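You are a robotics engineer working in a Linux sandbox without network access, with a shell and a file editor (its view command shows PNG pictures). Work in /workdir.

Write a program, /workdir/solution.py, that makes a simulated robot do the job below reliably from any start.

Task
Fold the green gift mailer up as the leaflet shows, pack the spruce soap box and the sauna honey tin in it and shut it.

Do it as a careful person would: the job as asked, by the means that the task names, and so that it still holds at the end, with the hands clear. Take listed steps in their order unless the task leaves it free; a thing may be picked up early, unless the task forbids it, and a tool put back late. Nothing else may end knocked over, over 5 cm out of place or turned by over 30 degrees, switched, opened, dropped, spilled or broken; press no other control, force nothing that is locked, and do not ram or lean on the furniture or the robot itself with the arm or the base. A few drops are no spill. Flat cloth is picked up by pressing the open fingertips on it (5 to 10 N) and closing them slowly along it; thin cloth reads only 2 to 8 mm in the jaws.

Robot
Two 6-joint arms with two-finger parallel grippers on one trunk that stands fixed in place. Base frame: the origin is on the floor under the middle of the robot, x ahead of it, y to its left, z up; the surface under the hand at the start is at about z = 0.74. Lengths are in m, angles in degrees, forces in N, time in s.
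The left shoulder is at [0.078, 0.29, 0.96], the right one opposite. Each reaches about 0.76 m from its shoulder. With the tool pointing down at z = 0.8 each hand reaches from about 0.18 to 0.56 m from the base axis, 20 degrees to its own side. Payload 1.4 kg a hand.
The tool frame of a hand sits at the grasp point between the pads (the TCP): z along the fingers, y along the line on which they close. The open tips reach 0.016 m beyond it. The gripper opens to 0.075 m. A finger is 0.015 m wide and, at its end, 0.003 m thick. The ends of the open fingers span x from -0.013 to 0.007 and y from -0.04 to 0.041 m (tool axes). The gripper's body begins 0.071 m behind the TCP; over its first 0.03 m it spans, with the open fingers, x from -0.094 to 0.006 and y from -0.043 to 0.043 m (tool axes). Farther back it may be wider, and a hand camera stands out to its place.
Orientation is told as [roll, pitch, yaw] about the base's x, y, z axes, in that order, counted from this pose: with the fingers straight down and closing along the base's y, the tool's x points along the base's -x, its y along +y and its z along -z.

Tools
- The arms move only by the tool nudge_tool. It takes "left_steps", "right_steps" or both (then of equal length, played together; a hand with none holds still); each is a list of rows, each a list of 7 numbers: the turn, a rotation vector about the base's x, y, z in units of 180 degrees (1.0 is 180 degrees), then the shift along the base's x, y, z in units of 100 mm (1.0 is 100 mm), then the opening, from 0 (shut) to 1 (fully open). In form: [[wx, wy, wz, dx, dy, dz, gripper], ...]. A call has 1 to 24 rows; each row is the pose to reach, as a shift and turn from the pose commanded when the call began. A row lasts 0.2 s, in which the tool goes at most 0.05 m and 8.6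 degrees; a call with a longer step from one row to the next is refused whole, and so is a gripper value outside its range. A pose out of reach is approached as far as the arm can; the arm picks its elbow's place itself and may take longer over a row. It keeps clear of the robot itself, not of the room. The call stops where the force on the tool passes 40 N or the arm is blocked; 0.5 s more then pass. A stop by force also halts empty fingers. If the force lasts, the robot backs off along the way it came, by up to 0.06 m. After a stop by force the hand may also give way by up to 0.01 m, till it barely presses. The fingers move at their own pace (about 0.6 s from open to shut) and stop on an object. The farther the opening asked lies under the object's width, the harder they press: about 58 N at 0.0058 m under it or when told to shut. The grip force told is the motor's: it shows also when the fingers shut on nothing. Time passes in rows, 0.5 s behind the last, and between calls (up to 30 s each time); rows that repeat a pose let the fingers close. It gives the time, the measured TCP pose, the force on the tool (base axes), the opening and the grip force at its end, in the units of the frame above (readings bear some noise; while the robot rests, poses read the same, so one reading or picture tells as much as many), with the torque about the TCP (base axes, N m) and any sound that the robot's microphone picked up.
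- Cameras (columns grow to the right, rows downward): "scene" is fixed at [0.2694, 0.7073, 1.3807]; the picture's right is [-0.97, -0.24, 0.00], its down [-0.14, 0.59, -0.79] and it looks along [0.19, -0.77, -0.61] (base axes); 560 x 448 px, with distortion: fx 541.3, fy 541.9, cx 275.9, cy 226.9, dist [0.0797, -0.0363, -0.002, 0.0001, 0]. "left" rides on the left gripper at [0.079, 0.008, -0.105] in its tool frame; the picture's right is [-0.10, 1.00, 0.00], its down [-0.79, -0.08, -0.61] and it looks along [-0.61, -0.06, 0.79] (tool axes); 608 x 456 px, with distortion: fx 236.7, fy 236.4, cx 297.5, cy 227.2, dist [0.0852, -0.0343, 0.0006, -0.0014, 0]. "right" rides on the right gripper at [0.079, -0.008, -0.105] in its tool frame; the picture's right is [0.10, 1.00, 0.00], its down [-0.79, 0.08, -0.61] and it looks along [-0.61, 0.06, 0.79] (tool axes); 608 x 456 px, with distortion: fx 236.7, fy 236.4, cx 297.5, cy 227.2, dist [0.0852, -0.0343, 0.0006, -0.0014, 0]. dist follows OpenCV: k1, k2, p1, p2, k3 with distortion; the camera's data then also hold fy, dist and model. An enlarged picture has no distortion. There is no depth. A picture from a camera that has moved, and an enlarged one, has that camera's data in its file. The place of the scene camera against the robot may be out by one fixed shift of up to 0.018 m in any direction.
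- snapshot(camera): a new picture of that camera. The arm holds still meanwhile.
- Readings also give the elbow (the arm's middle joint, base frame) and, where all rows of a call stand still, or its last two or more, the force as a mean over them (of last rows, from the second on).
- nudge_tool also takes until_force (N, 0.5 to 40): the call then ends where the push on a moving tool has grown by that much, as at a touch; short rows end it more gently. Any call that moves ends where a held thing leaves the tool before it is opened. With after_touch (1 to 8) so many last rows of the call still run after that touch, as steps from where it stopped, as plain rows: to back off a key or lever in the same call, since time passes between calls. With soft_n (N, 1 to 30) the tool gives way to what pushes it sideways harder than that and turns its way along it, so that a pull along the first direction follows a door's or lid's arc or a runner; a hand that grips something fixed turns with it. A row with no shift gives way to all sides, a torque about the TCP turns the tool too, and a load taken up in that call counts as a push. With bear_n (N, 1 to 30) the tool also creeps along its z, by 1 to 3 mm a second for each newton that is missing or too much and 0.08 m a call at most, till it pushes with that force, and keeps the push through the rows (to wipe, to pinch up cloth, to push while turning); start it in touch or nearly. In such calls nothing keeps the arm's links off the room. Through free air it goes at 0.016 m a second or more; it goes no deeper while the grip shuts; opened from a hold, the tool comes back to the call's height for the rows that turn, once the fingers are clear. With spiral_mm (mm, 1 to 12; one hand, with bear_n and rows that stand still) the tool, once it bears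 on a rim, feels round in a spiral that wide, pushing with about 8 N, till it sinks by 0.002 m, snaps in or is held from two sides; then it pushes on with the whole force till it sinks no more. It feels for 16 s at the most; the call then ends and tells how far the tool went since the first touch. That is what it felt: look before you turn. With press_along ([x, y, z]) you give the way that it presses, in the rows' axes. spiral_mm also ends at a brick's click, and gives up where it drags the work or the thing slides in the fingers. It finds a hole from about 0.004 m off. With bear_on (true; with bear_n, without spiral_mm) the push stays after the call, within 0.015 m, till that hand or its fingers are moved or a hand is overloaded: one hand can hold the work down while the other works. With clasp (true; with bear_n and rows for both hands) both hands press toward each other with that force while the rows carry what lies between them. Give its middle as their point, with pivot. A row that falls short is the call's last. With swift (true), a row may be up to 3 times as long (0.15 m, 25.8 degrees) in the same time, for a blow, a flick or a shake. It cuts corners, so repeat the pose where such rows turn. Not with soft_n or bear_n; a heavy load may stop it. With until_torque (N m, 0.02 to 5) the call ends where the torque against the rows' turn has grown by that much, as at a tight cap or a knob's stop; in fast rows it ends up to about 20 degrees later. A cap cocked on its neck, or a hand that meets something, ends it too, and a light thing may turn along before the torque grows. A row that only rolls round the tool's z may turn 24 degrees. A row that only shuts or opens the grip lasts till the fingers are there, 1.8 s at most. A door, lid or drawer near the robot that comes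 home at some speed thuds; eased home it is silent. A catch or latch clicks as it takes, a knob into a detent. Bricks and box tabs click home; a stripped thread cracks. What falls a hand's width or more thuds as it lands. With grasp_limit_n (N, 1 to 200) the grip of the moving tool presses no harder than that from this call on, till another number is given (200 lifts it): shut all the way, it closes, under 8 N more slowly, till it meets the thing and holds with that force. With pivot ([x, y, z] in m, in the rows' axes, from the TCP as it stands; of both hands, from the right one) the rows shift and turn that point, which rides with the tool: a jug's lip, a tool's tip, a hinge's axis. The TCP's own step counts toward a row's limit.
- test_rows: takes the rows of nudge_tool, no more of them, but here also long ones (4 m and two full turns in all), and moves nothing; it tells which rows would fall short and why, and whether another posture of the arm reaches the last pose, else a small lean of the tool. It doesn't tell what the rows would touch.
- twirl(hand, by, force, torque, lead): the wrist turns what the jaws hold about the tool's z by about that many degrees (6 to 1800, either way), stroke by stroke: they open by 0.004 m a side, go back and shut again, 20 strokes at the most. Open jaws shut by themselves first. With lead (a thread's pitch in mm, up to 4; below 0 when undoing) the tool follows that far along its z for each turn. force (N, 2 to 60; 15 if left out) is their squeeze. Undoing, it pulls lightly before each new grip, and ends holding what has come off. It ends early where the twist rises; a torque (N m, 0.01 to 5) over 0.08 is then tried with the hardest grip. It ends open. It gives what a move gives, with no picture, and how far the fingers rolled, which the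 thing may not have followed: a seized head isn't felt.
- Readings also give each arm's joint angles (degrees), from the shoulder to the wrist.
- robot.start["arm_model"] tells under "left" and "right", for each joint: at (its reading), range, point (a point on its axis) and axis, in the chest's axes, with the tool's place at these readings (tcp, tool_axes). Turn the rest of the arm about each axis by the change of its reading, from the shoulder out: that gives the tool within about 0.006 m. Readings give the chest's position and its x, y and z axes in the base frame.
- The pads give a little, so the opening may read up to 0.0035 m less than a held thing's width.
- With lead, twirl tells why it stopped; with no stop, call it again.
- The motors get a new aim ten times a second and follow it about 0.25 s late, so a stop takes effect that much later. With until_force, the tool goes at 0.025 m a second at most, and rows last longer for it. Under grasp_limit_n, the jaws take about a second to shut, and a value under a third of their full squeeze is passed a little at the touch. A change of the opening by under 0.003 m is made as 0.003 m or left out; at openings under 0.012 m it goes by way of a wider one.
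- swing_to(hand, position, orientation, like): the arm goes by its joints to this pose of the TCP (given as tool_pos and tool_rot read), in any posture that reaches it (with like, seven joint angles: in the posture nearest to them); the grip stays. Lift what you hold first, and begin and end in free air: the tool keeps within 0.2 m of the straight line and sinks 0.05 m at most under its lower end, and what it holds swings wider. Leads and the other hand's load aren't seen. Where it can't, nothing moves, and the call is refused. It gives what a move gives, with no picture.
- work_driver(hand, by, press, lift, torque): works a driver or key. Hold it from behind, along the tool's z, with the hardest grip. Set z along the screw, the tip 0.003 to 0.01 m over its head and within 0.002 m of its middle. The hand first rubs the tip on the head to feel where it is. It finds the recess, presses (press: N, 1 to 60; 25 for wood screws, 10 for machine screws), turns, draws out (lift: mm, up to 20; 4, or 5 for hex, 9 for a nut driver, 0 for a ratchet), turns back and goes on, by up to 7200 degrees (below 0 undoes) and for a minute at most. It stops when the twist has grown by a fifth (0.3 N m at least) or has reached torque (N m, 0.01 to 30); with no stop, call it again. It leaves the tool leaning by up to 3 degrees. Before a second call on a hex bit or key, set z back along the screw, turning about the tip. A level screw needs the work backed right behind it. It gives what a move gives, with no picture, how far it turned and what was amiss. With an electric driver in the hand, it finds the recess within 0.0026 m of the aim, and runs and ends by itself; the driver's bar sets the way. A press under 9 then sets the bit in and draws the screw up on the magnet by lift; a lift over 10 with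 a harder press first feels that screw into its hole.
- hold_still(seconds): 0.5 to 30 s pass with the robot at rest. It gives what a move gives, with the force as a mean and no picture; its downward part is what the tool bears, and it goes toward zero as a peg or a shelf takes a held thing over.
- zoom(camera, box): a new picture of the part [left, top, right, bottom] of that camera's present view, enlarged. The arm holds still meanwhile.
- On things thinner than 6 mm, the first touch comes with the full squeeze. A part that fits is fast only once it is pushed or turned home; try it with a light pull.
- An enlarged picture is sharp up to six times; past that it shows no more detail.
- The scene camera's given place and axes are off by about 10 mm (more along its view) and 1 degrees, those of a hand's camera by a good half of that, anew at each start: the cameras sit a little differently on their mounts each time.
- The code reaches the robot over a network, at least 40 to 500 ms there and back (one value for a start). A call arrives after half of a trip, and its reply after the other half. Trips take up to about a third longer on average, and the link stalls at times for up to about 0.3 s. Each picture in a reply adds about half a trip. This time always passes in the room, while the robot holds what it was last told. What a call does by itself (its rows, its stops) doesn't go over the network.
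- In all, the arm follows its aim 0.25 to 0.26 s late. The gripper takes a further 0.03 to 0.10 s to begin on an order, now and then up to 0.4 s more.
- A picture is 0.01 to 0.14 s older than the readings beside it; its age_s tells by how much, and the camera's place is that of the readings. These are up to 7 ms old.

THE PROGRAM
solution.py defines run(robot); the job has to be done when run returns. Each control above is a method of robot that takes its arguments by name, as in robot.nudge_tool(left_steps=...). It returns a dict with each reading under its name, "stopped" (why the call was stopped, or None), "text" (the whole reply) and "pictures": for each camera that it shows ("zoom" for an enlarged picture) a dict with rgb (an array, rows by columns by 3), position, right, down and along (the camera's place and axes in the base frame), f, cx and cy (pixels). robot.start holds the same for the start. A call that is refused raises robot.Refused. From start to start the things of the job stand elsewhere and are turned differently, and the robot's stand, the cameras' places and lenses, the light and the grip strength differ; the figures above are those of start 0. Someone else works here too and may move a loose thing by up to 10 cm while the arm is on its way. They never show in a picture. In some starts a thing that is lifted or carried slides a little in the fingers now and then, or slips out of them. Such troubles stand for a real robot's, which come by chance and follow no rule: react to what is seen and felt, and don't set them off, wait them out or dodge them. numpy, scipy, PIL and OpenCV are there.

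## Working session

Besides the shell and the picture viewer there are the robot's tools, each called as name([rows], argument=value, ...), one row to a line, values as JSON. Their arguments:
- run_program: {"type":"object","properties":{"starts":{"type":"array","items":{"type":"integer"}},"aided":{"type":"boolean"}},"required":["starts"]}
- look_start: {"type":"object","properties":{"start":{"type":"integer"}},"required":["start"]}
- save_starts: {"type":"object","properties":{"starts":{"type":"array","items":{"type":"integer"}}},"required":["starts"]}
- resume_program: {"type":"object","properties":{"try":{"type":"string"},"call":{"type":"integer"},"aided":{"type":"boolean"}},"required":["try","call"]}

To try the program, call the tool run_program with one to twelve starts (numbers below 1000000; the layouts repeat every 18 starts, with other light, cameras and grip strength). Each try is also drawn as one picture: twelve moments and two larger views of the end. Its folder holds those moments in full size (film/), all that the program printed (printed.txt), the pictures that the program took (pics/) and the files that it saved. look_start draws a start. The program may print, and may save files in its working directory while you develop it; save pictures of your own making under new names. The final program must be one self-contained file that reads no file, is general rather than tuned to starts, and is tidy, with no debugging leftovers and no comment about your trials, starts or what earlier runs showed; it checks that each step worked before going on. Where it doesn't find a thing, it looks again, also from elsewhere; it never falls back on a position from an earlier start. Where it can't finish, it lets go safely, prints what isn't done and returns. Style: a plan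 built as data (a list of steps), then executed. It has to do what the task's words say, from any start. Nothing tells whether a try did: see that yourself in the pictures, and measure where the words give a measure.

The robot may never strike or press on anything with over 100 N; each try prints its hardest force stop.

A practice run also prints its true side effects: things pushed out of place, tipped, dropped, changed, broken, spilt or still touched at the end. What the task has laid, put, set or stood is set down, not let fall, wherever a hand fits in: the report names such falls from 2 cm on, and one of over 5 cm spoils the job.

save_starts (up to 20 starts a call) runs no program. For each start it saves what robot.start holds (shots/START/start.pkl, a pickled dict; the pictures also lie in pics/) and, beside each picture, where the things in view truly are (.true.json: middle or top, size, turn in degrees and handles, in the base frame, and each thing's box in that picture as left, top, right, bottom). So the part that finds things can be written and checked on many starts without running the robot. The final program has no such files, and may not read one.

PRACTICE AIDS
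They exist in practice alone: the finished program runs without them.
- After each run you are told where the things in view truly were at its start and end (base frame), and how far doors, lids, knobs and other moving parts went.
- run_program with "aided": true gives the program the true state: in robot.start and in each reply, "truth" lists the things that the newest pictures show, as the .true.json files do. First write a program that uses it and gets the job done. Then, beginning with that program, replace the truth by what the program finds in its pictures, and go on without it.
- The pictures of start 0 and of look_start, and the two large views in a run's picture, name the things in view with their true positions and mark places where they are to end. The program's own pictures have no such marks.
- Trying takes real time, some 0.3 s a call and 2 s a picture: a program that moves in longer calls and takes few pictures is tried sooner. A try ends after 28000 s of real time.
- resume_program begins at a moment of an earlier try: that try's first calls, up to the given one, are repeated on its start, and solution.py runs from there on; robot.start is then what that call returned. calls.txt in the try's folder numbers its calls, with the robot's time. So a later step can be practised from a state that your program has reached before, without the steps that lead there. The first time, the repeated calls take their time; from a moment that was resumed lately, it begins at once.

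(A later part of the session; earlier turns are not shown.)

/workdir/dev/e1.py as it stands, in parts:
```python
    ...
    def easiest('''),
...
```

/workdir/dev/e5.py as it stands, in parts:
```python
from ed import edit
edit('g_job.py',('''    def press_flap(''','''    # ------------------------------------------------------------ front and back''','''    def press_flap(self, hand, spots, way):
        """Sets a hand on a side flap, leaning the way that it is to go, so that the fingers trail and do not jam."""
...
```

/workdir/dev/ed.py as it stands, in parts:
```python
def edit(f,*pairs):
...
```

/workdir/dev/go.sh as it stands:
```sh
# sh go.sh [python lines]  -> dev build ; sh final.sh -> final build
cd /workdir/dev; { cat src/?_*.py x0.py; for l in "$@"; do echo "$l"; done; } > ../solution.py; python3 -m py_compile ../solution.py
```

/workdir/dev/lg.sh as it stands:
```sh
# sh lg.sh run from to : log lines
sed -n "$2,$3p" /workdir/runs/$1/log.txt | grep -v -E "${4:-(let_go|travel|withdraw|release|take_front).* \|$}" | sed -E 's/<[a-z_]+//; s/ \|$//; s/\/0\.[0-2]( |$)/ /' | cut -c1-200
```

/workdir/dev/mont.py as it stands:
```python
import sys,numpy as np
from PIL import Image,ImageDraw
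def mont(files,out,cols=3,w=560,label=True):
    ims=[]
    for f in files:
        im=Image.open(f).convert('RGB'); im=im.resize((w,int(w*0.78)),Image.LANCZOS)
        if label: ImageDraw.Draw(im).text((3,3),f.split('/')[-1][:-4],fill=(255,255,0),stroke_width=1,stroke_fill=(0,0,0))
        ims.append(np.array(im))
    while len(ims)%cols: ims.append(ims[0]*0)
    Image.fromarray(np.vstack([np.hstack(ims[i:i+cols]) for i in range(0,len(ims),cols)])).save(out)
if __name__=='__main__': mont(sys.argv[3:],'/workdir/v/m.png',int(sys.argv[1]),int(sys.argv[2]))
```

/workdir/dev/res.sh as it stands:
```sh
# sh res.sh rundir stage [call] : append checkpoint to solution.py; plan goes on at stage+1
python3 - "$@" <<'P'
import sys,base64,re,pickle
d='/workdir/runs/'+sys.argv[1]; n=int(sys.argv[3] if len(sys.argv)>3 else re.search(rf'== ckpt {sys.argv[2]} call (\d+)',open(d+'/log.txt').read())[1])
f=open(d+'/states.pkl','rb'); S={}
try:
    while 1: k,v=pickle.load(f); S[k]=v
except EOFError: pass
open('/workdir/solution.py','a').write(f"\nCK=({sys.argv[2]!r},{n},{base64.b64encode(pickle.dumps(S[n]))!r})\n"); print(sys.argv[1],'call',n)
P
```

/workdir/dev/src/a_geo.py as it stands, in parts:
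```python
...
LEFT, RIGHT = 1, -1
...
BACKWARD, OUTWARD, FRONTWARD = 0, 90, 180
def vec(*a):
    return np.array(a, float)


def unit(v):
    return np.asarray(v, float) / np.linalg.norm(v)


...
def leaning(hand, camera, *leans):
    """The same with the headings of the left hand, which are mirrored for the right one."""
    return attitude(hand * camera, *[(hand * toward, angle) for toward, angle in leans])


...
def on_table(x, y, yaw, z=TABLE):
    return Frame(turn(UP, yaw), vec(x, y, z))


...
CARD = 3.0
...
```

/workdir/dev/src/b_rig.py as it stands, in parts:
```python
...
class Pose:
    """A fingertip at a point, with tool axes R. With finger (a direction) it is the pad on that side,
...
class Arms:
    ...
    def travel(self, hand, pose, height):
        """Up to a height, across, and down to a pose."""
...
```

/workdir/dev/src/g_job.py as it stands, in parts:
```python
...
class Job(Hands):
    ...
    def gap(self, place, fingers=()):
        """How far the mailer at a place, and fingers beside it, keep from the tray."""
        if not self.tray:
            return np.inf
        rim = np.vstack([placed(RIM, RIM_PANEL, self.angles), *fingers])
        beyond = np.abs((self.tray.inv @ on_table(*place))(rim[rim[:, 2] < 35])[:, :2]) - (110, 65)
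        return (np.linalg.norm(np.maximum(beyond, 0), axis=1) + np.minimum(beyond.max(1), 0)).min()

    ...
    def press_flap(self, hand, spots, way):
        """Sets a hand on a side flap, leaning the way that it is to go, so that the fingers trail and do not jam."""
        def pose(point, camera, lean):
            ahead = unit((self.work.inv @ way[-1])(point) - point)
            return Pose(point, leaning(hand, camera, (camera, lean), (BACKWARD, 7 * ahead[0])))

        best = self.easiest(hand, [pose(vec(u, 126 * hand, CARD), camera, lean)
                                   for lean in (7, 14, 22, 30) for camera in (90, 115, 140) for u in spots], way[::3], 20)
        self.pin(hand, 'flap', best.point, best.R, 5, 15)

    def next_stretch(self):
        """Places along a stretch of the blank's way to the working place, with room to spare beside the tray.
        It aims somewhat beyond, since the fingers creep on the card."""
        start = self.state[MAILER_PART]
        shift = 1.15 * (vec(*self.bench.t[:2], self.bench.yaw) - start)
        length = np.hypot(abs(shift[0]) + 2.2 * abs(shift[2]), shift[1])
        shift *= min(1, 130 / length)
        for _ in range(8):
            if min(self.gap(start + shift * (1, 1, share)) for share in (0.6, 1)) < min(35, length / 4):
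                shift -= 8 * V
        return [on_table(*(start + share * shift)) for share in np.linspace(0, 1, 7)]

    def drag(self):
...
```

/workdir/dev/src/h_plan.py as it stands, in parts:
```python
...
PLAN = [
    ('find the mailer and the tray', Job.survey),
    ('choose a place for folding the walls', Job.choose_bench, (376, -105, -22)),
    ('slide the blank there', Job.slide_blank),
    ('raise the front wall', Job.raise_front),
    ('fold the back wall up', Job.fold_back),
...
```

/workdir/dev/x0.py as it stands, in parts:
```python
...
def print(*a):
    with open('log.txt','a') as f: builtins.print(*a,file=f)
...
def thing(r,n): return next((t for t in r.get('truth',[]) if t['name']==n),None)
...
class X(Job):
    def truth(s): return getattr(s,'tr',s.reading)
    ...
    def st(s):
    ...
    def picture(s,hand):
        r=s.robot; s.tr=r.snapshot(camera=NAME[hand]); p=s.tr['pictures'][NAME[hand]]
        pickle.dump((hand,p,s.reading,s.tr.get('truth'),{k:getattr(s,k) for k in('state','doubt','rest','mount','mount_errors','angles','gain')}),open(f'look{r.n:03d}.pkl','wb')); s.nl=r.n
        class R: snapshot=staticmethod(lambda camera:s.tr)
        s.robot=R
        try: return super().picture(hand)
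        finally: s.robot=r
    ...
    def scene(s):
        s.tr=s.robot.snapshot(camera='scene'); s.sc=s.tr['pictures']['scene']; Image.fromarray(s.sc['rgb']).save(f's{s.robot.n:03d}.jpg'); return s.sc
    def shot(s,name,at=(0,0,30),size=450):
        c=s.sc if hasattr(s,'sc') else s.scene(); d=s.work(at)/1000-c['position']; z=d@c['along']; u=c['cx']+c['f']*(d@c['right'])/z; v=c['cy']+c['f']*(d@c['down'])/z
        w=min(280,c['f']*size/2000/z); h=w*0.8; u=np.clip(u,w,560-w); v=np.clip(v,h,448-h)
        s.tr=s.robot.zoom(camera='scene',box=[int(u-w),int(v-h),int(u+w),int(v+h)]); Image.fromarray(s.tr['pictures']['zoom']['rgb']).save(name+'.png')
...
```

```bash
cd /workdir/dev; cat ed.py; python3 - <<'P'
from ed import edit
edit('g_job.py',
("""        def pose(point, camera, lean):
            ahead = unit((self.work.inv @ way[-1])(point) - point)
            return Pose(point, leaning(hand, camera, (camera, lean), (BACKWARD, 7 * ahead[0])))

        best = self.easiest(hand, [pose(vec(u, 126 * hand, CARD), camera, lean)
                                   for lean in (7, 14, 22, 30) for camera in (90, 115, 140) for u in spots], way[::3], 20)
""","""        ahead = unit((self.work.inv @ way[-1])(126 * hand * V) - 126 * hand * V)
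        leans = sorted((7, 14, 22, 30), key=lambda lean: abs(15 + 10 * hand * ahead[1] - lean))
        poses = [Pose((u, 126 * hand, CARD), leaning(hand, camera, (camera, lean), (BACKWARD, 9 * ahead[0])))
                 for lean in leans for camera in (90, 115, 140) for u in spots]
        best = self.easiest(hand, poses, way[::3], 20)
"""),
("""        for _ in range(8):
            if min(self.gap(start + shift * (1, 1, share)) for share in (0.6, 1)) < min(35, length / 4):
                shift -= 8 * V
        return [on_table(*(start + share * shift)) for share in np.linspace(0, 1, 7)]
""","""        shares = np.linspace(0, 1, 7)[:, None]
        for aside in range(0, 65, 8):
            way = shares * shift - aside * np.minimum(1, 3 * shares) * V
            if min(self.gap(start + step * (1, 1, turned)) for step in way[2:] for turned in (0.6, 1)) > min(35, length / 4):
                break
        return [on_table(*(start + step)) for step in way]
"""))
P
grep -n -E "RES|drag|TRAY" /workdir/runs/088_start0/log.txt | head -24 | cut -c1-200
```

```text
def edit(f,*pairs):
    s=open('/workdir/dev/src/'+f).read()
    for p in pairs:
        if len(p)==2:
            assert s.count(p[0])==1,(s.count(p[0]),p[0]); s=s.replace(*p)
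        else:
            i=s.index(p[0]); j=s.index(p[1],i) if p[1] else len(s); s=s[:i]+p[2]+s[j:]
    open('/workdir/dev/src/'+f,'w').write(s)
1:1  look r 0.91 d65,-48,6 W276,-104,15 | M(276,-104,0,14,0) SOAP(388,231,12,119,0) TIN(304,191,12,109,0) TRAY(348,212,4,115,0)
18:20 drag<drag l -44,142,3 e19,2,-1 F-5,2,5 g5/0.1 r 25,-125,5 e14,-24,1 F-2,-1,1 g4/0.1 | M(314,-111,1,17,0) SOAP(400,238,12,124,0) TIN(319,192,12,114,0)
19:21 drag<drag l -13,143,1 e4,9,-3 F-7,2,8 g5/0.0 r 31,-139,3 e11,-24,-1 F-3,0,1 g4/0.0 | M(337,-115,1,17,0)
20:22 drag<drag l 16,141,0 e-12,15,-5 F-9,2,13 g4/0.0 r 34,-145,2 e6,-19,-2 F-4,4,12 g4/0.9 | M(352,-119,1,12,0)
21:23 drag<drag l 9,146,6 e-7,5,-1 F4,-3,-1 g5/0.0 r 36,-146,9 e1,-1,0 F2,1,-2 g4/0.0 |
22:24 release<drag l 6,147,13 e-3,1,-2 F4,-2,-2 g5/0.0 |
24:26 release<drag r 34,-143,19 e0,1,0 F1,-1,-2 g4/0.1 |
28:RES leg want 74,-32,-26 got 75,-14,-2 gap 17
37:42 drag<drag l -52,112,2 e17,18,-2 F-6,0,3 g5/0.1 r 66,-113,1 e0,7,-3 F5,2,14 g4/0.1 | M(359,-111,1,5,0)
38:43 drag<drag l -33,127,0 e3,14,-4 F-7,-2,10 g5/0.1 r 49,-118,1 e1,8,-3 F6,2,13 g4/0.1 | M(358,-103,1,-2,0)
39:44 drag<drag l -8,145,-1 e-8,19,-6 F-8,1,10 g5/0.1 r 30,-121,2 e2,5,-3 F7,1,15 g4/0.2 | M(361,-95,1,-12,0)
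40:45 drag<drag l -13,146,4 e-5,1,-2 F5,-1,-2 g5/0.1 r 33,-119,9 e3,2,1 F1,0,-2 g4/0.0 |
41:46 release<drag l -17,146,11 e-4,0,-2 F7,-1,-1 g5/0.1 |
43:48 release<drag r 35,-119,19 e2,0,0 F0,0,-2 g4/0.1 |
47:RES leg want 32,15,-39 got 9,25,-24 gap 17
57:65 drag<drag l -26,127,2 e8,1,-3 F-6,0,7 g5/0.0 r 28,-129,1 e0,-10,-2 F-1,8,15 g4/0.1 | M(369,-102,0,-16,0)
58:66 drag<drag l -18,127,1 e-1,1,-4 F-9,-3,11 g5/0.1 r 29,-131,2 e1,-9,-2 F-1,9,13 g4/1.2 | M(372,-105,1,-17,0)
59:67 drag<drag l -12,127,0 e-12,1,-4 F-9,-1,14 g4/0.0 r 31,-132,2 e3,-6,-2 F-3,8,13 g4/1.2 |
60:68 drag<drag l -19,127,6 e-6,-1,-1 F5,0,-2 g5/0.0 r 34,-130,9 e3,2,-1 F0,1,-1 g4/0.0 |
61:69 release<drag l -23,126,13 e-4,-1,-2 F6,-1,-1 g5/0.0 |
63:71 release<drag r 33,-128,17 e0,1,-1 F0,1,-2 g4/0.0 |
67:RES leg want 22,-13,-12 got 13,-11,-6 gap 43
69:78 travel<park r -20,-180,135 e0,0,0 F3,0,0 g70/0.2 | TRAY(362,216,4,120,0)
71:RES end -6,0,4 88.8
```

```bash
cd /workdir/dev; sh lg.sh 085_start16 318 330; echo ...; sh lg.sh 085_start16 392 470
```

```text
334 touch_down l -89,320,20 e1,3,0 F0,0,2 g8 
335 touch_down l -88,320,19 e1,3,1 F0,0,1 g8 
336 touch_down l -89,320,16 e1,3,0 F0,1,2 g8 
337 touch_down l -88,320,15 e1,3,0 F0,0,2 g8 
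338 touch_down l -89,321,14 e1,4,0 F0,0,3 g8 
339 pick l -89,320,28 e1,3,0 F-3,0,2 g74 
340 pick l -91,320,12 e-1,3,0 F1,0,2 g74 
341 pick l -89,320,6 e1,3,0 F0,0,1 g74 
342 pick l -86,319,7 e4,3,1 F0,1,0 g0 
Trouble in the step "pack the sauna honey tin": the sauna honey tin is not in the jaws.
...
411 push_on l 17,77,114 e-2,-4,5 F-4,3,1 g56 | lw=94
412 fold_wing l 36,56,109 e2,1,2 F-6,2,3 g56/0.6 | lw=144 L=5
413 fold_wing l 55,52,105 e2,5,-2 F0,1,0 g6/14.3 | lw=172 L=2
414 fold_wing l 31,99,106 e4,2,-1 F-5,0,0 g56 | lw=91 L=7
== ckpt 20 call 415 t=489.7 fold the left wing of the lid | B=90 F=91 lbe=89 lfe=90 li=101 lo=90 lt=80 lw=91 L=7 rbe=89 rfe=89 ri=100 ro=89 rt=78 rw=91 417,-59,1,-6,0
417  look l 0.82 d-4,2,-3 W392,-72,-7 L=6/nan
419 settle l -13,87,72 e2,3,1 F-4,1,1 g0/39.1
420 settle l -13,84,72 e4,2,0 F0,1,1 g0/39.2
421 settle l -14,86,71 e4,3,-1 F2,0,0 g0/39.6
422 settle l -15,85,71 e3,3,-1 F5,-1,-2 g0/39.1
423 pin l -16,85,67 e2,3,0 F1,0,2 g0/39.4
424 pin l -17,88,60 e2,6,-5 F-1,0,18 g0/39.1 | li=91 lt=90
425 pin l -18,87,58 e1,6,-7 F-1,1,24 g0/39.2 | li=86 lt=95
427 withdraw r -52,-91,104 e3,2,1 F-1,0,-1 g40 | rw=74
429  look r 0.98 d-1,-1,1 W394,-70,-9 L=4/7 T=-2/-1
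431 bend_tuck r 43,14,192 e-3,2,2 F-4,-2,-1 g70 
432 bend_tuck r 43,12,191 e-3,0,1 F-4,-4,0 g3/12.0 | L=9 T=-6
433 bend_tuck r 59,7,173 e-2,-5,5 F0,-1,4 g3/13.3 | B=86 L=-16 T=96
434 bend_tuck r 41,12,183 e-3,0,0 F0,0,-2 g20 | B=89 L=-2 T=43 M(420,-58,0,-5,0)
435 bend_tuck r 41,11,183 e-3,-1,1 F2,3,-1 g42 
437  look r 1.07 d3,6,0 W391,-75,-8 L=-2/-2 T=45/43
== ckpt 21 call 438 t=519.3 fold the tuck flap | B=89 F=91 lbe=89 lfe=90 li=86 lo=90 lt=95 lw=91 L=-2 rbe=89 rfe=89 ri=100 ro=89 rt=78 rw=74 T=43 420,-58,0,-5,0
439 lead_tuck r 41,16,202 e-3,-4,1 F4,3,-1 g39 
440 lead_tuck r -14,17,140 e15,-3,14 F-2,-4,11 g39/1.3 | L=16 T=109
441 push_on r -4,21,136 e37,1,28 F-4,-8,19 g40/3.6 | T=118
442 push_on r -2,22,129 e50,2,38 F-4,-10,24 g40/6.0 | B=87 L=14 T=123
443 push_on r 4,24,126 e62,4,47 F-4,-14,28 g41/8.9 | L=11 T=129
444 push_on r 7,27,125 e67,7,53 F-1,-14,29 g41/10.0 | T=132
445 push_on r 5,28,123 e67,8,58 F-3,-14,31 g41/10.2
446 push_on r 4,29,122 e68,9,62 F-4,-13,30 g41/10.8 | T=135
447 push_on r 2,30,120 e67,10,65 F-4,-14,31 g41/10.8 | L=14
448 push_on r 1,30,119 e68,10,69 F-4,-14,32 g41/10.9
449 push_on r 0,31,117 e69,11,72 F-5,-14,33 g41/12.5 | L=17
450 shut r -8,29,123 e48,9,52 F-4,-6,20 g40/7.7 | L=22 rt=82 T=128
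451 shut r -19,28,119 e45,8,47 F1,-8,19 g40/7.7 | L=26 rt=95 T=121
452 shut r -16,29,113 e50,9,55 F-9,-14,31 g41/9.7 | T=125
   ! stopped in row 3 (right hand): the force on the tool passed its limit at 41 N (the readings are from after the stop); the commande []
453 shut r -1,30,128 e65,10,84 F-2,-4,9 g40/4.2 | L=22 T=132 M(423,-57,1,-3,0) SOAP(431,-88,12,-6,0)
Trouble in the step "shut the lid": the right arm did not get through its move.
455 let_go r 8,34,145 e-1,1,-3 F-1,-2,8 g48/1.8 | B=89 ri=85 T=134
456 withdraw r -32,21,147 e-8,3,-17 F1,2,-1 g48/0.3 | L=11 T=87
462  look l 0.77 d-3,-3,2 W397,-73,-7 L=-2/11
464 settle l -16,85,71 e-1,1,-1 F-4,1,0 g0/39.4
465 pin l -14,86,66 e1,2,0 F-1,0,3 g0/39.2
466 pin l -15,86,61 e0,2,-4 F-2,1,22 g0/39.7
467 lead_tuck r 32,21,184 e-10,1,-17 F3,3,0 g39 | L=-4 T=49
468 lead_tuck r 2,22,140 e31,2,14 F1,-7,16 g40/8.8 | L=0 T=98
469 push_on r 11,25,133 e52,5,25 F0,-10,20 g41/11.8 | L=-5 T=109
470 push_on r 12,26,124 e64,6,33 F2,-11,23 g41/14.0 | T=114
471 push_on r -50,26,70 e9,6,-9 F0,0,0 g39 | L=1 T=102
472 push_on r -59,25,66 e-6,5,-14 F-3,-2,1 g39 | T=76
473 push_on r -60,24,65 e-13,4,-16 F1,3,3 g39/0.3
474 push_on r -57,23,66 e-16,3,-18 F-1,3,0 g39/0.4
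475 push_on r -45,21,71 e-11,1,-16 F1,2,0 g39 
476 push_on r -42,21,74 e-10,1,-16 F1,3,-2 g39 
477 push_on r -44,20,69 e-11,0,-16 F0,0,2 g39 
478 shut r -54,21,61 e2,1,-10 F3,-2,6 g41 
479 shut r -63,23,62 e1,3,-10 F7,3,-1 g41 | F=86 M(417,-59,0,-6,0) SOAP(423,-91,12,-9,0)
480 shut r -56,26,56 e10,6,-2 F1,-6,17 g41 | F=89
481 shut r -51,29,49 e15,9,5 F-1,-8,25 g40 
482 shut r -49,29,43 e17,9,3 F-5,-8,31 g40 | F=91
483 withdraw r -112,-12,81 e-5,5,-15 F1,2,-1 g41 | F=89 M(391,-66,0,-17,0) SOAP(392,-98,11,-19,0) TIN(393,-28,11,-68,0)
487 shut r -98,-127,107 e-8,3,-13 F1,2,1 g41 
490  look r 0.81 d66,15,-2 W362,-76,-22 L=49/1 T=60/76
```

```bash
cd /workdir/dev; sh lg.sh 085_start16 362 392 xxx; ls /workdir/runs/085_start16 | grep -E "s4[0-3]|look4[0-3]|look39"; cat lk.py; python3 lk.py 3 500 085_start16:403 085_start16:417 085_start16:429
```

```text
379 take_front l -59,37,34 e-4,5,-1 F-3,1,1 g42 
380 take_front l -55,34,34 e0,2,-1 F-3,1,1 g2/50.5
381 hold_front l -51,33,35 e4,1,1 F4,-2,0 g2/51.1 | M(417,-59,1,-6,0) SOAP(424,-90,12,-8,0) TIN(412,-20,11,-55,0)
382 hold_front l -53,36,31 e2,4,-4 F-1,1,24 g2/51.1
383 travel r 70,-155,106 e-4,0,-1 F0,-1,1 g14 
384  look r 1.04 d-10,-2,4 W396,-69,-8 L=6/7
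386 fold_wing r 69,-115,106 e-7,0,-1 F0,0,1 g14 
387 fold_wing r 33,-110,107 e-4,2,0 F6,-3,-2 g27 | B=90 rw=20
388 push_on r 19,-101,112 e-6,4,4 F6,-2,-1 g43 | rw=48
389 push_on r 10,-88,111 e-9,5,5 F2,-3,1 g56 | L=11 rw=75
390 push_on r 13,-76,110 e-7,4,6 F0,-4,2 g57 | L=9 rw=99
391 fold_wing r 29,-55,109 e-1,0,2 F-4,-2,1 g57/0.6 | L=6 rw=143
392 fold_wing r 49,-47,107 e-1,0,0 F0,-3,0 g6/41.9 | L=3 rw=172
393 fold_wing r 21,-97,107 e-2,-1,0 F-4,1,1 g56 | L=7 rw=91
394 withdraw r 23,-146,139 e1,0,-2 F0,0,-2 g56 
== ckpt 19 call 394 t=461.5 fold the right wing of the lid | B=90 F=91 lbe=89 lfe=90 li=101 lo=90 lt=80 L=7 rbe=89 rfe=89 ri=100 ro=89 rt=78 rw=91 417,-59,1,-6,0
395 release l -54,36,36 e1,4,1 F-4,2,2 g40 
396 withdraw l -51,94,101 e4,2,-1 F0,-1,-2 g40 
397 travel l -19,184,135 e1,4,0 F-5,1,0 g70 
398 travel r -62,-73,80 e-7,-1,1 F0,0,2 g42 
399  look r 0.95 d10,4,-1 W389,-71,-9 B=90/90
401 take_front r -63,-36,35 e-8,-4,0 F0,0,1 g42 
402 take_front r -57,-34,36 e-2,-2,1 F-2,-2,3 g2/50.8
403 hold_front r -62,-35,32 e-7,-3,-3 F0,-4,24 g2/50.5
404 travel l 80,159,106 e5,5,-1 F0,-1,1 g14 
405  look l 0.75 d3,-3,3 W387,-70,-9 L=1/7
407 fold_wing l 78,117,106 e-1,3,-1 F5,-1,-1 g14 
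408 fold_wing l 41,111,107 e0,-1,0 F6,1,-1 g28 | lw=14
409 push_on l 23,103,109 e-2,-2,0 F6,2,-3 g43 | lw=43
410 push_on l 14,91,112 e-4,-3,2 F0,3,-1 g56 | lw=70 L=11
411 push_on l 17,77,114 e-2,-4,5 F-4,3,1 g56 | lw=94
look399.pkl
look405.pkl
look417.pkl
look429.pkl
look437.pkl
s400.jpg
s406.jpg
s418.jpg
s430.jpg
s438.jpg
import sys,pickle,os,subprocess
from PIL import Image
fs=[]
for a in sys.argv[3:]:
    r,n=a.split(':'); f=f'/workdir/v/{r}_{n}.png'
    if n[0] in 'ste': fs.append(f'/workdir/runs/{r}/{n}'+('.jpg' if n[0]=='s' else '.png')); continue
    Image.fromarray(pickle.load(open(f'/workdir/runs/{r}/look{int(n):03d}.pkl','rb'))[1]['rgb']).save(f); fs.append(f)
subprocess.run(['python3','mont.py',*sys.argv[1:3],*fs])Traceback (most recent call last):
  File "/workdir/dev/lk.py", line 7, in <module>
    Image.fromarray(pickle.load(open(f'/workdir/runs/{r}/look{int(n):03d}.pkl','rb'))[1]['rgb']).save(f); fs.append(f)
                                ~~~~^^^^^^^^^^^^^^^^^^^^^^^^^^^^^^^^^^^^^^^^^^^^^^^^
FileNotFoundError: [Errno 2] No such file or directory: '/workdir/runs/085_start16/look403.pkl'
```

```bash
cd /workdir/dev; python3 lk.py 3 560 085_start16:s418 085_start16:417 085_start16:429; cd ../runs; for d in 084_* 085_*; do echo $d $(grep -E "ckpt 2[01] " $d/log.txt | sed -E 's/.*(lw=[0-9]+).*(rw=[0-9]+).*/\1 \2/'); done
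```

```text
084_start1 lw=94 rw=92 lw=94 rw=85
084_start10 lw=92 rw=96 lw=92 rw=96
084_start15 lw=92 rw=90 lw=92 rw=90
084_start16 lw=93 rw=93
084_start2
084_start3 lw=93 rw=97 lw=93 rw=97
084_start4 lw=91 rw=92 lw=91 rw=92
084_start5 lw=93 rw=94 lw=93 rw=94
084_start6 lw=93 rw=91 lw=93 rw=91
084_start7 lw=92 rw=95 lw=92 rw=95
085_start0 lw=94 rw=94 lw=94 rw=94
085_start11 lw=93 rw=93 lw=93 rw=93
085_start12 lw=96 rw=95 lw=96 rw=95
085_start13
085_start16 lw=91 rw=91 lw=91 rw=74
085_start2 lw=94 rw=94 lw=94 rw=94
085_start22
085_start27
085_start32 lw=93 rw=93 lw=93 rw=87
085_start6 lw=92 rw=91 lw=92 rw=91
```

View /workdir/v/m.png

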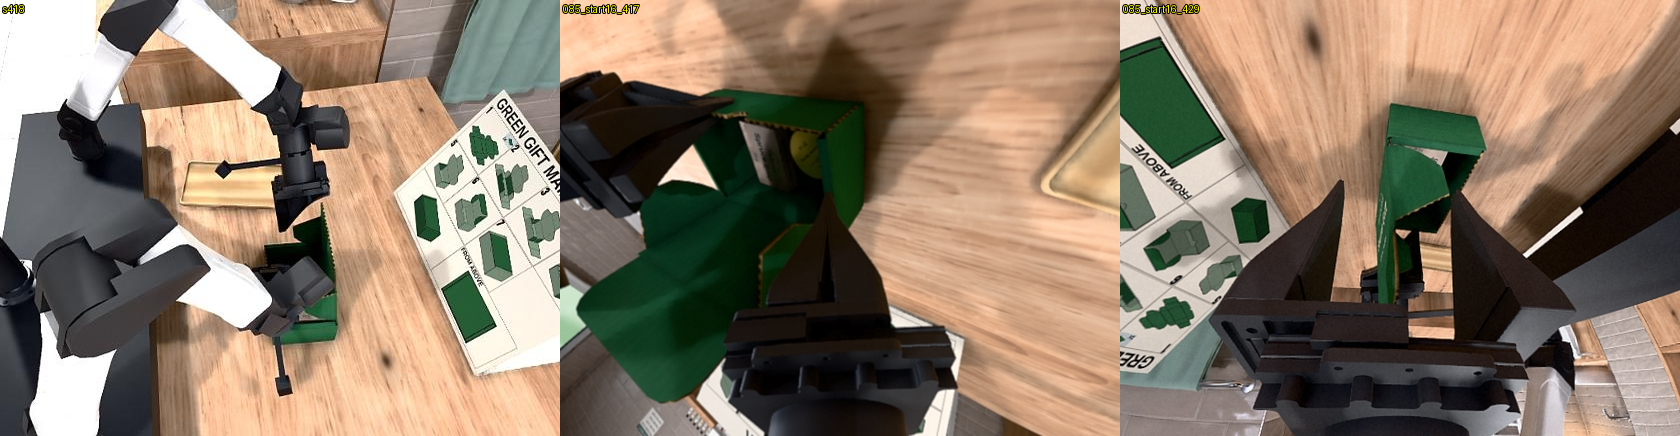

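```bash
cd /workdir/dev; sh lg.sh 085_start12 308 345; echo; sh lg.sh 085_start2 436 476; echo; sh lg.sh 085_start16 300 317
```

```text
bench 386,-70,-8 tray 552,317,150
323  look l 1.36 d4,3,0 W401,-96,-8 B=89/89
327 hold_front l -53,29,35 e2,-3,1 F2,-3,1 g2/55.1 | M(396,-72,1,-9,0) SOAP(401,-108,12,170,0) TIN(405,-37,11,-133,0)
328 hold_front l -55,32,30 e0,0,-4 F-3,0,24 g2/54.7
330  look r 0.85 d1,2,2 W386,-71,-9 L=-3/-0
332 fold_wing r 77,-115,104 e-5,-1,-3 F4,-1,-1 g14 
333 fold_wing r 42,-110,107 e-2,2,0 F6,-3,-1 g28 | B=91 L=5 rw=13
334 push_on r 23,-100,111 e-7,5,3 F4,-1,-2 g43 | L=3 rw=17 M(385,-61,0,-13,0) SOAP(388,-98,11,166,0) TIN(397,-29,11,-137,0)
335 push_on r 25,-88,113 e-3,6,6 F-3,-3,1 g56 | rw=36 M(388,-57,1,-8,0) SOAP(395,-93,12,172,0)
336 push_on r 24,-76,107 e2,5,4 F5,-3,-1 g55 | rw=59
337 fold_wing r 50,-55,107 e13,-1,0 F-2,-3,1 g56 | rw=35 M(389,-54,0,-7,0) TIN(397,-21,11,-132,0)
338 fold_wing r 58,-48,105 e3,-1,-2 F3,-1,-1 g0/24.4 | rw=28
339 fold_wing r 31,-96,106 e1,0,-1 F-3,1,0 g56 | M(386,-55,0,-9,0)
Trouble in the step "fold the right wing of the lid": the right wing has not come round to the lid.
344 release l -53,31,33 e2,-1,-1 F-1,-1,-1 g40 | M(389,-62,0,-8,0) TIN(398,-29,11,-133,0)
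348  look l 1.28 d9,-8,1 W381,-63,-7 B=94/91
351 take_front l -55,34,33 e0,2,-2 F1,0,3 g2/54.7 | L=1
352 hold_front l -57,35,29 e-2,3,-4 F-3,3,25 g2/55.3
354  look r 0.86 d4,-2,0 W379,-61,-8 L=-5/1
356 fold_wing r 82,-113,108 e-2,2,1 F3,-2,-2 g14 
357 fold_wing r 38,-109,108 e-7,3,1 F2,-1,-2 g28 
358 push_on r 29,-101,110 e-8,4,3 F4,-2,-2 g44 | rw=48
359 push_on r 27,-89,112 e-4,4,6 F2,-3,0 g56 | L=3 rw=65
360 push_on r 20,-76,108 e-5,4,5 F3,-3,-1 g56/0.3 | L=1 rw=94
361 fold_wing r 39,-55,108 e1,0,1 F-5,-1,1 g56/0.5 | L=-4 rw=142
362 fold_wing r 54,-49,105 e-2,-2,-2 F-3,-1,-1 g6/31.3 | L=0 rw=172
363 fold_wing r 33,-97,107 e2,-1,0 F-3,0,1 g56 | rw=95

458  look r 0.91 d-1,0,0 W393,-68,-11 L=0/-1 T=-2/0
460 bend_tuck r 62,13,191 e8,1,0 F-4,-4,-1 g70 
461 bend_tuck r 60,10,189 e6,-2,-2 F-3,-2,0 g2/13.8
462 bend_tuck r 65,9,168 e4,-3,1 F-2,-1,5 g3/14.0 | L=-10 T=91
463 bend_tuck r 49,12,181 e5,0,-1 F0,0,-2 g20 | L=-1 T=44 M(387,-59,1,-8,0) SOAP(393,-94,12,-8,0)
464 bend_tuck r 48,12,181 e5,0,-1 F1,2,-1 g42 
466  look r 1.07 d-10,1,1 W402,-69,-8 L=2/-1 T=44/44
== ckpt 21 call 467 t=790.7 fold the tuck flap | B=88 F=90 lbe=90 lfe=91 li=85 lo=90 lt=95 lw=94 L=-1 rbe=89 rfe=90 ri=100 ro=90 rt=80 rw=94 T=44 387,-59,1,-8,0
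468 lead_tuck r 37,17,197 e4,-3,-3 F4,2,0 g39 
469 lead_tuck r -27,15,127 e2,-5,0 F-5,-1,8 g39/0.9 | B=91 L=40 T=112
470 push_on r -25,16,115 e8,-4,-1 F-3,0,4 g39 | L=32 T=120
471 push_on r -33,18,108 e11,-2,0 F1,0,4 g39/2.1 | L=38
472 push_on r -37,20,101 e14,0,3 F0,-1,5 g39/1.7 | L=43
473 push_on r -47,20,90 e10,0,1 F0,-2,5 g40/2.2 | L=55 T=111
474 push_on r -50,19,81 e7,-1,-2 F-2,-2,5 g39/2.5 | L=62 T=107
475 push_on r -49,19,79 e5,-1,-2 F-3,-1,5 g39/2.5
476 push_on r -48,18,74 e3,-2,-4 F-4,1,6 g39/2.3 | lw=96 L=66 T=109
477 push_on r -47,19,72 e3,-1,-3 F-3,-1,5 g39/1.4
478 push_on r -48,19,68 e4,-1,-2 F-3,0,4 g39/2.3 | L=70
479 shut r -52,20,68 e4,0,-3 F1,2,0 g40/1.9 | T=106
480 shut r -59,19,70 e5,-1,-2 F2,2,-1 g43/0.4 | L=68 T=104
481 shut r -62,19,57 e4,-1,-1 F-1,-1,4 g43/0.6 | lw=102 L=77 T=100
482 shut r -60,20,45 e6,0,1 F-4,-4,10 g43/2.1 | lw=116 L=84 T=95
483 shut r -58,21,42 e8,1,2 F-13,-8,20 g43/13.7 | lw=125 TIN(390,-32,11,34,0)
   ! stopped in row 4 (right hand): the held thing left the tool; the commanded pose is now the measured one []
485 withdraw r -106,-10,100 e2,4,1 F1,0,-2 g41 | lw=128
486 release l -21,86,63 e1,-1,-2 F4,-1,-2 g0/42.2 | lw=121 M(387,-55,1,-8,1)
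487 withdraw l -29,134,138 e4,1,-4 F0,0,-2 g0/41.6 | lw=94 L=82 T=97
490 shut r -88,-125,124 e2,5,4 F1,1,0 g41 
493  look r 0.85 d8,-6,-2 W397,-63,-8 L=85/82 T=89/97
Trouble in the step "shut the lid": the lid has not stayed shut.

317  look l 0.92 d-11,2,-4 W410,-95,-9
319 packed l -32,134,130 e2,4,-2 F3,-2,0 g74 
== ckpt 16 call 320 t=375.4 pack the spruce soap box | B=88 F=91 lbe=89 lfe=90 li=101 lo=90 lt=80 L=7 rbe=89 rfe=89 ri=100 ro=89 rt=78 436,-85,0,-6,0
323  find sauna  370,232,-20 385,240,-109
324 pick l -97,320,36 e-7,3,-1 F0,2,0 g74 | TIN(357,248,12,-109,0)
325  find sauna  359,234,-21 341,252,-109 | TIN(341,252,12,-109,0)
326 pick l -89,320,37 e1,3,0 F1,0,2 g8 | TIN(319,258,12,-109,0)
327 touch_down l -90,321,29 e-1,4,-1 F0,0,2 g8 
328 touch_down l -89,320,28 e1,3,0 F0,0,1 g8 
329 touch_down l -89,320,27 e1,3,0 F0,0,2 g8 
330 touch_down l -89,320,26 e1,3,0 F1,0,2 g8 
331 touch_down l -89,321,24 e1,4,0 F0,1,2 g8 
332 touch_down l -89,320,23 e1,3,0 F1,0,2 g8 
333 touch_down l -89,321,21 e1,4,0 F0,0,1 g8 
```

```bash
cd /workdir/dev; grep -n "ckpt 5" /workdir/runs/085_start13/log.txt | cut -c1-150; sh lg.sh 085_start13 98 116; echo; sh lg.sh 085_start32 92 125; cd ../runs; grep -h -B3 -E "ckpt (7|9) " 084_*/log.txt 085_*/log.txt | grep -c xx; for d in 084_* 085_*; do echo $d $(grep -E "fold_ear . .*be=1[0-9][0-9]" $d/log.txt | sed -E 's/.*fold_ear (. [^ ]+ e[^ ]+).*(.be=1[0-9]+).*/\1 \2/') $(grep "ckpt 5" $d/log.txt | sed -E 's/.*(B=[0-9]+ F=[0-9]+).*/\1/'); done
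```

```text
101:== ckpt 5 call 108 t=128.4 fold the front wall up | B=99 F=87 lbe=-42 lfe=-26 lo=-0 L=14 rbe=-42 rfe=-26 ro=0 386,-121,0,-25,0
107  look l 0.92 d-15,-2,2 W386,-117,-24 F=108/nan B=101/nan
== ckpt 5 call 108 t=128.4 fold the front wall up | B=99 F=87 lbe=-42 lfe=-26 lo=-0 L=14 rbe=-42 rfe=-26 ro=0 386,-121,0,-25,0
bench 405,-125,-13 tray 312,182,174
113  look l 0.76 d-2,3,0 W389,-120,-24 B=101/nan
116 take_front l -56,37,28 e-1,-1,-2 F-4,2,1 g2/59.8 | B=97 F=90 L=12
117 hold_front l -59,39,28 e-4,1,0 F2,-2,2 g2/59.6 | M(398,-123,1,-15,0)
118 hold_front l -58,41,24 e-3,3,-5 F-1,3,25 g2/60.6 | M(401,-124,1,-14,0)
121  look r 0.95 d3,0,-1 W404,-124,-13 B=102/97 rbe=-38/-42
123 fold_ear r 114,-103,19 e-4,1,-1 F0,-1,1 g0/40.3
124 fold_ear r 57,-65,16 e16,-16,-4 F-3,-16,6 g0/40.3 | B=93 F=96 L=18 rbe=60 M(397,-108,0,-9,0)

100 fold_back r 3,-28,45 e-14,2,10 F-1,-1,19 g0/43.2 | B=141 lbe=-6 L=13 rbe=-5 ro=-0
101 crease r -3,-29,33 e-13,1,4 F8,-3,24 g0/43.1 | B=149 F=40 lbe=-24 L=26 rbe=-24
102 crease r -6,-29,26 e-13,1,2 F9,-2,27 g0/43.2 | B=152 F=33 lbe=-34 rbe=-34
103 crease r -8,-30,21 e-13,0,1 F8,-2,28 g0/43.3 | B=156 F=28 lbe=-50 L=20 rbe=-50
104 crease r -9,-30,16 e-13,0,0 F7,-1,29 g0/43.3 | B=163 F=22 lbe=-74 L=13 rbe=-74
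105 crease r -10,-31,13 e-13,-1,2 F6,-3,34 g0/43.0 | F=18 lbe=-79 rbe=-79
107 fold_back r 37,-221,170 e-3,-1,0 F3,1,-1 g0/42.8 | B=95 F=34 lbe=-38 rbe=-38
109  look r 0.84 d-3,0,1 W381,-100,-23 B=98/nan L=6/nan F=37/nan
== ckpt 4 call 110 t=127.4 fold the back wall up | B=95 F=34 lbe=-38 lo=-0 L=13 rbe=-38 ro=-0 386,-105,1,-23,0
112  look r 0.89 d-2,-2,0 W384,-99,-23 B=95/nan
114 pin r -2,-185,8 e-2,1,0 F-1,-1,1 g70 
115 pin r -3,-188,5 e-3,-2,-2 F3,-3,22 g70 
116 pin r -2,-188,5 e-2,-2,-2 F0,0,23 g70 
119 travel l -125,-23,46 e-5,5,-1 F0,0,1 g0/37.8 | L=10
120  look l 0.94 d2,3,1 W382,-99,-22 F=36/34
122 fold_front l -122,-25,22 e-2,3,-1 F0,0,3 g0/37.4
123 fold_front l -18,-20,36 e-3,8,-1 F-9,4,7 g0/37.7 | F=138
124 crease l -14,-19,30 e-4,9,0 F-13,4,20 g0/38.4 | F=143 lfe=-10 rfe=-10
125 crease l -13,-19,22 e-5,9,-3 F-14,0,30 g0/38.1 | F=149 lfe=-25 rfe=-25
126 crease l -12,-18,18 e-6,10,-3 F-14,2,30 g0/37.6 | F=153 lfe=-36 rfe=-36
127 crease l -10,-18,12 e-6,10,-4 F-15,1,29 g0/38.5 | F=158 lfe=-55 rfe=-55
128 fold_front l -68,-27,48 e2,1,-1 F1,-1,-2 g0/37.8 | F=88 lfe=-32 rfe=-32
131  look l 0.99 d0,1,0 W382,-100,-22 F=99/nan B=95/nan
== ckpt 5 call 132 t=152.2 fold the front wall up | B=95 F=88 lbe=-38 lfe=-32 lo=-0 L=10 rbe=-38 rfe=-32 ro=-0 386,-105,1,-23,0
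bench 405,-105,-13 tray 411,245,138
0
084_start1 r 43,-50,22 e2,0,2 rbe=172 l 42,50,23 e0,0,3 lbe=164 B=96 F=90
084_start10 r 41,-50,20 e0,0,0 rbe=166 l 42,50,21 e1,0,1 lbe=158 B=90 F=84
084_start15 r 43,-51,20 e1,-1,0 rbe=166 l 42,50,21 e1,0,1 lbe=159 B=91 F=87
084_start16 r 40,-50,19 e-1,0,-1 rbe=172 l 47,48,19 e5,-2,-1 lbe=172 B=88 F=88
084_start2 r 41,-51,22 e0,-1,2 rbe=162 l 45,50,27 e4,0,7 lbe=163 B=94 F=94
084_start3 r 43,-50,21 e2,0,1 rbe=168 l 43,49,24 e1,-1,4 lbe=160 B=91 F=91
084_start4 r 41,-50,19 e0,0,-1 rbe=168 l 40,48,18 e-2,-1,-2 lbe=167 B=93 F=90
084_start5 r 42,-49,21 e0,0,1 rbe=172 r 33,-107,21 e4,-1,1 rbe=111 l 43,51,22 e1,1,2 lbe=156 B=94 F=88
084_start6 r 43,-49,20 e2,0,0 rbe=168 l 47,49,22 e5,-1,2 lbe=171 B=94 F=88
084_start7 r 43,-51,21 e1,-1,1 rbe=166 l 44,51,22 e2,1,2 lbe=168 B=92 F=91
085_start0 r 43,-50,21 e1,-1,1 rbe=166 l 43,51,21 e1,1,1 lbe=166 B=90 F=90
085_start11 r 42,-50,20 e1,0,0 rbe=165 l 43,51,21 e1,1,1 lbe=163 B=90 F=87
085_start12 r 44,-49,20 e3,0,0 rbe=172 l 43,50,20 e2,0,0 lbe=165 B=93 F=89
085_start13 l 41,50,22 e0,0,2 lbe=167 B=99 F=87
085_start16 r 37,-50,16 e-5,-1,-4 rbe=172 l 42,50,23 e1,0,3 lbe=164 B=92 F=87
085_start2 r 40,-52,19 e-1,-2,-1 rbe=161 l 44,49,21 e3,-1,1 lbe=168 B=98 F=92
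085_start22
085_start27
085_start32 r 39,-50,18 e-2,-1,-2 rbe=172 l 44,50,24 e2,1,4 lbe=164 B=95 F=88
085_start6 r 43,-50,21 e2,0,1 rbe=168 l 43,50,22 e2,0,2 lbe=161 B=94 F=86
```

```bash
cd /workdir/dev; sh lg.sh 085_start13 116 132; echo; sh lg.sh 085_start32 125 158; ls ../runs/085_start13 | grep -E "^(s|look)1[23]"; python3 lk.py 3 560 085_start13:121 085_start13:s122 085_start13:127
```

```text
124 fold_ear r 57,-65,16 e16,-16,-4 F-3,-16,6 g0/40.3 | B=93 F=96 L=18 rbe=60 M(397,-108,0,-9,0)
125 fold_ear r 33,-107,22 e4,-1,2 F0,1,-3 g0/40.0 | F=98 L=15 M(389,-115,4,-13,3)
127  look r 0.66 d15,-8,-4 W389,-112,-12 B=101/93
== ckpt 7 call 128 t=153.1 turn the right back ear in | B=93 F=98 lbe=-42 lfe=-26 lo=-0 L=15 rbe=60 rfe=-26 ro=0 389,-115,4,-13,3
130 hold_front l -58,37,31 e-3,-1,3 F-3,1,-1 g2/59.8 | B=95 F=95 rbe=26 M(396,-126,6,-14,3)
131 hold_front l -59,41,23 e-4,3,-5 F-1,3,27 g2/60.3
132 travel r -106,-113,58 e-6,-1,-1 F0,0,2 g0/46.1 | M(398,-125,3,-14,3)
133  look r 0.86 d7,-4,0 W400,-124,-15 B=103/95 rfe=-19/-26
135 fold_ear r -113,-112,22 e-13,0,-2 F-1,0,1 g0/45.7
136 fold_ear r -41,-49,24 e0,1,0 F0,-1,-1 g0/46.3 | F=92 rfe=170 M(398,-125,1,-14,0)
137 fold_ear r -27,-61,25 e0,2,1 F3,1,-1 g0/46.2 | rfe=150
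138 withdraw r -14,-109,76 e7,1,0 F0,0,-2 g0/46.2 | rfe=88 M(401,-126,0,-13,0)
139  look r 0.85 d-7,-2,3 W405,-123,-14 B=98/94
== ckpt 8 call 140 t=168.9 turn the right front ear in | B=95 F=92 lbe=-42 lfe=-26 lo=-0 L=15 rbe=26 rfe=88 ro=0 401,-126,0,-13,0
141 release l -50,36,30 e5,-2,2 F-2,1,-1 g40 | F=87

136 travel l -58,81,75 e-3,3,0 F0,1,2 g42 | B=92
137  look l 0.75 d1,2,0 W381,-101,-22 B=94/92
140 take_front l -54,38,28 e1,0,-2 F-1,-1,1 g2/55.9 | F=90
141 hold_front l -58,36,29 e-3,-2,1 F-3,-2,3 g2/55.5 | B=90 F=94 M(403,-115,6,-18,4)
142 hold_front l -61,36,24 e-6,-2,-4 F0,2,19 g2/56.2
145  look r 0.78 d10,10,-3 W403,-106,-17 B=91/89 rbe=-34/-38
147 fold_ear r 111,-104,19 e-7,0,-1 F0,0,2 g0/42.9
148 fold_ear r 39,-50,18 e-2,-1,-2 F-4,-1,4 g0/42.4 | rbe=172
149 fold_ear r 33,-107,21 e3,0,1 F-1,0,-4 g0/42.3 | rbe=89
151  look r 0.59 d-2,6,0 W397,-110,-14 B=89/89
== ckpt 7 call 152 t=176.8 turn the right back ear in | B=90 F=94 lbe=-38 lfe=-32 lo=-0 L=10 rbe=89 rfe=-32 ro=-0 403,-115,6,-18,4
154  look r 0.78 d6,-9,-2 W397,-110,-18 B=95/89 rfe=-24/-32
156 fold_ear r -102,-114,21 e-2,-2,-3 F1,1,2 g0/42.7
   ! stopped in row 10 (right hand): the force on the tool passed its limit at 46 N (the readings are from after the stop); the command []
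157 fold_ear r -68,-88,15 e-27,-38,-9 F0,-1,2 g0 | rfe=9 M(410,-110,4,-16,3)
Trouble in the step "turn the right front ear in": the right arm did not get through its move.
160 withdraw r -42,-131,85 e8,6,-1 F0,1,-2 g30 | F=89 rfe=4 M(413,-112,1,-15,0)
166  look l 0.74 d-4,-3,0 W405,-107,-13 B=91/nan
170 hold_front l -56,39,27 e-1,1,-4 F-4,2,22 g2/56.2
look121.pkl
look127.pkl
look133.pkl
look139.pkl
s122.jpg
s128.jpg
s134.jpg
```

View /workdir/v/m.png

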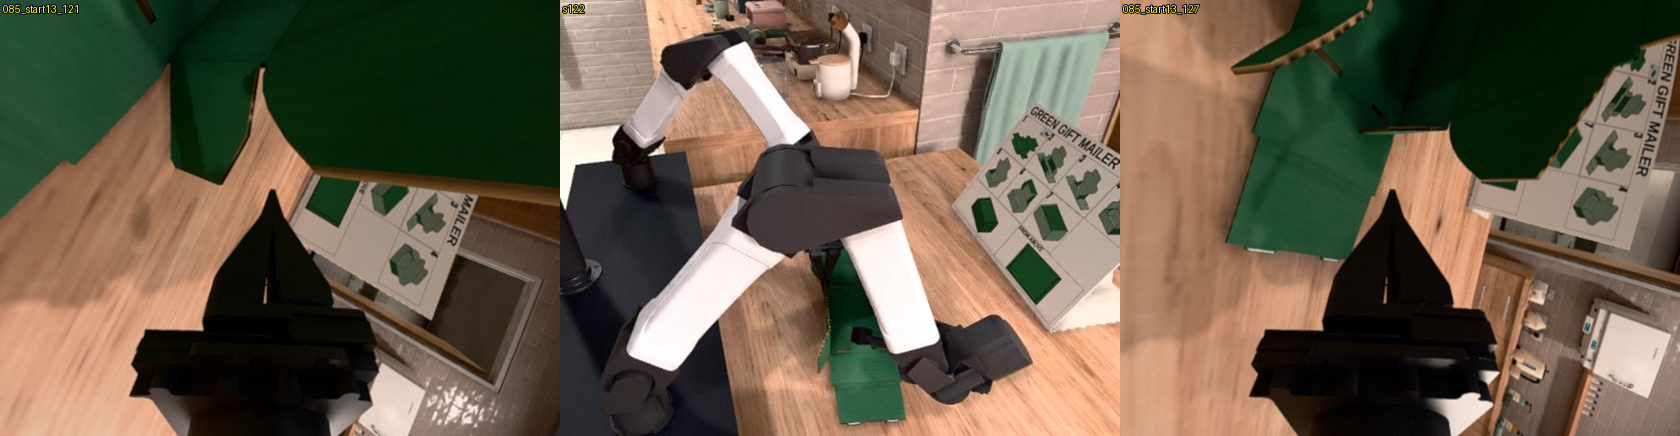

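```bash
cd /workdir/runs; for d in 081_* 082_* 083_* 084_* 085_*; do [ -f $d/log.txt ] && sed -n '/ckpt 5 /,/ckpt 11 /p' $d/log.txt | grep -E " M\([^)]*,([2-9]|1[0-9])\)" | head -3 | sed -E "s/<[a-z_]+//; s/^/$d /" | cut -c1-150; done; cd ../dev; cat > x2.py <<'P'
def probe(b):
    b.scene(); b.shot('z1',size=330)
    for k,(p,R) in enumerate([((20,-290,25),leaning(RIGHT,OUTWARD,(OUTWARD,45))),((150,-200,25),leaning(RIGHT,45,(45,35)))]):
        b.travel(RIGHT,Pose(p,R,74),110); v=b.picture(RIGHT); print(b.st(), thing(b.truth(),'green gift mailer'))
PLAN[6:]=[('probe',probe)]
P
sh go.sh "$(cat x2.py)"; sh res.sh 085_start32 5 142
```

```text
084_start1 119 hold_front l -57,38,39 e-2,0,3 F-2,2,1 g2/56.0 | M(408,-168,2,-12,2)
084_start3 199 square_back l 17,90,29 e-2,3,3 F0,-5,9 g4/56.8 | B=93 F=92 M(406,-158,3,-14,3)
085_start13 125 fold_ear r 33,-107,22 e4,-1,2 F0,1,-3 g0/40.0 | F=98 L=15 M(389,-115,4,-13,3)
085_start13 130 hold_front l -58,37,31 e-3,-1,3 F-3,1,-1 g2/59.8 | B=95 F=95 rbe=26 M(396,-126,6,-14,3)
085_start13 132 travel r -106,-113,58 e-6,-1,-1 F0,0,2 g0/46.1 | M(398,-125,3,-14,3)
085_start32 141 hold_front l -58,36,29 e-3,-2,1 F-3,-2,3 g2/55.5 | B=90 F=94 M(403,-115,6,-18,4)
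085_start32 157 fold_ear r -68,-88,15 e-27,-38,-9 F0,-1,2 g0/0.1 | rfe=9 M(410,-110,4,-16,3)
085_start32 call 142
```

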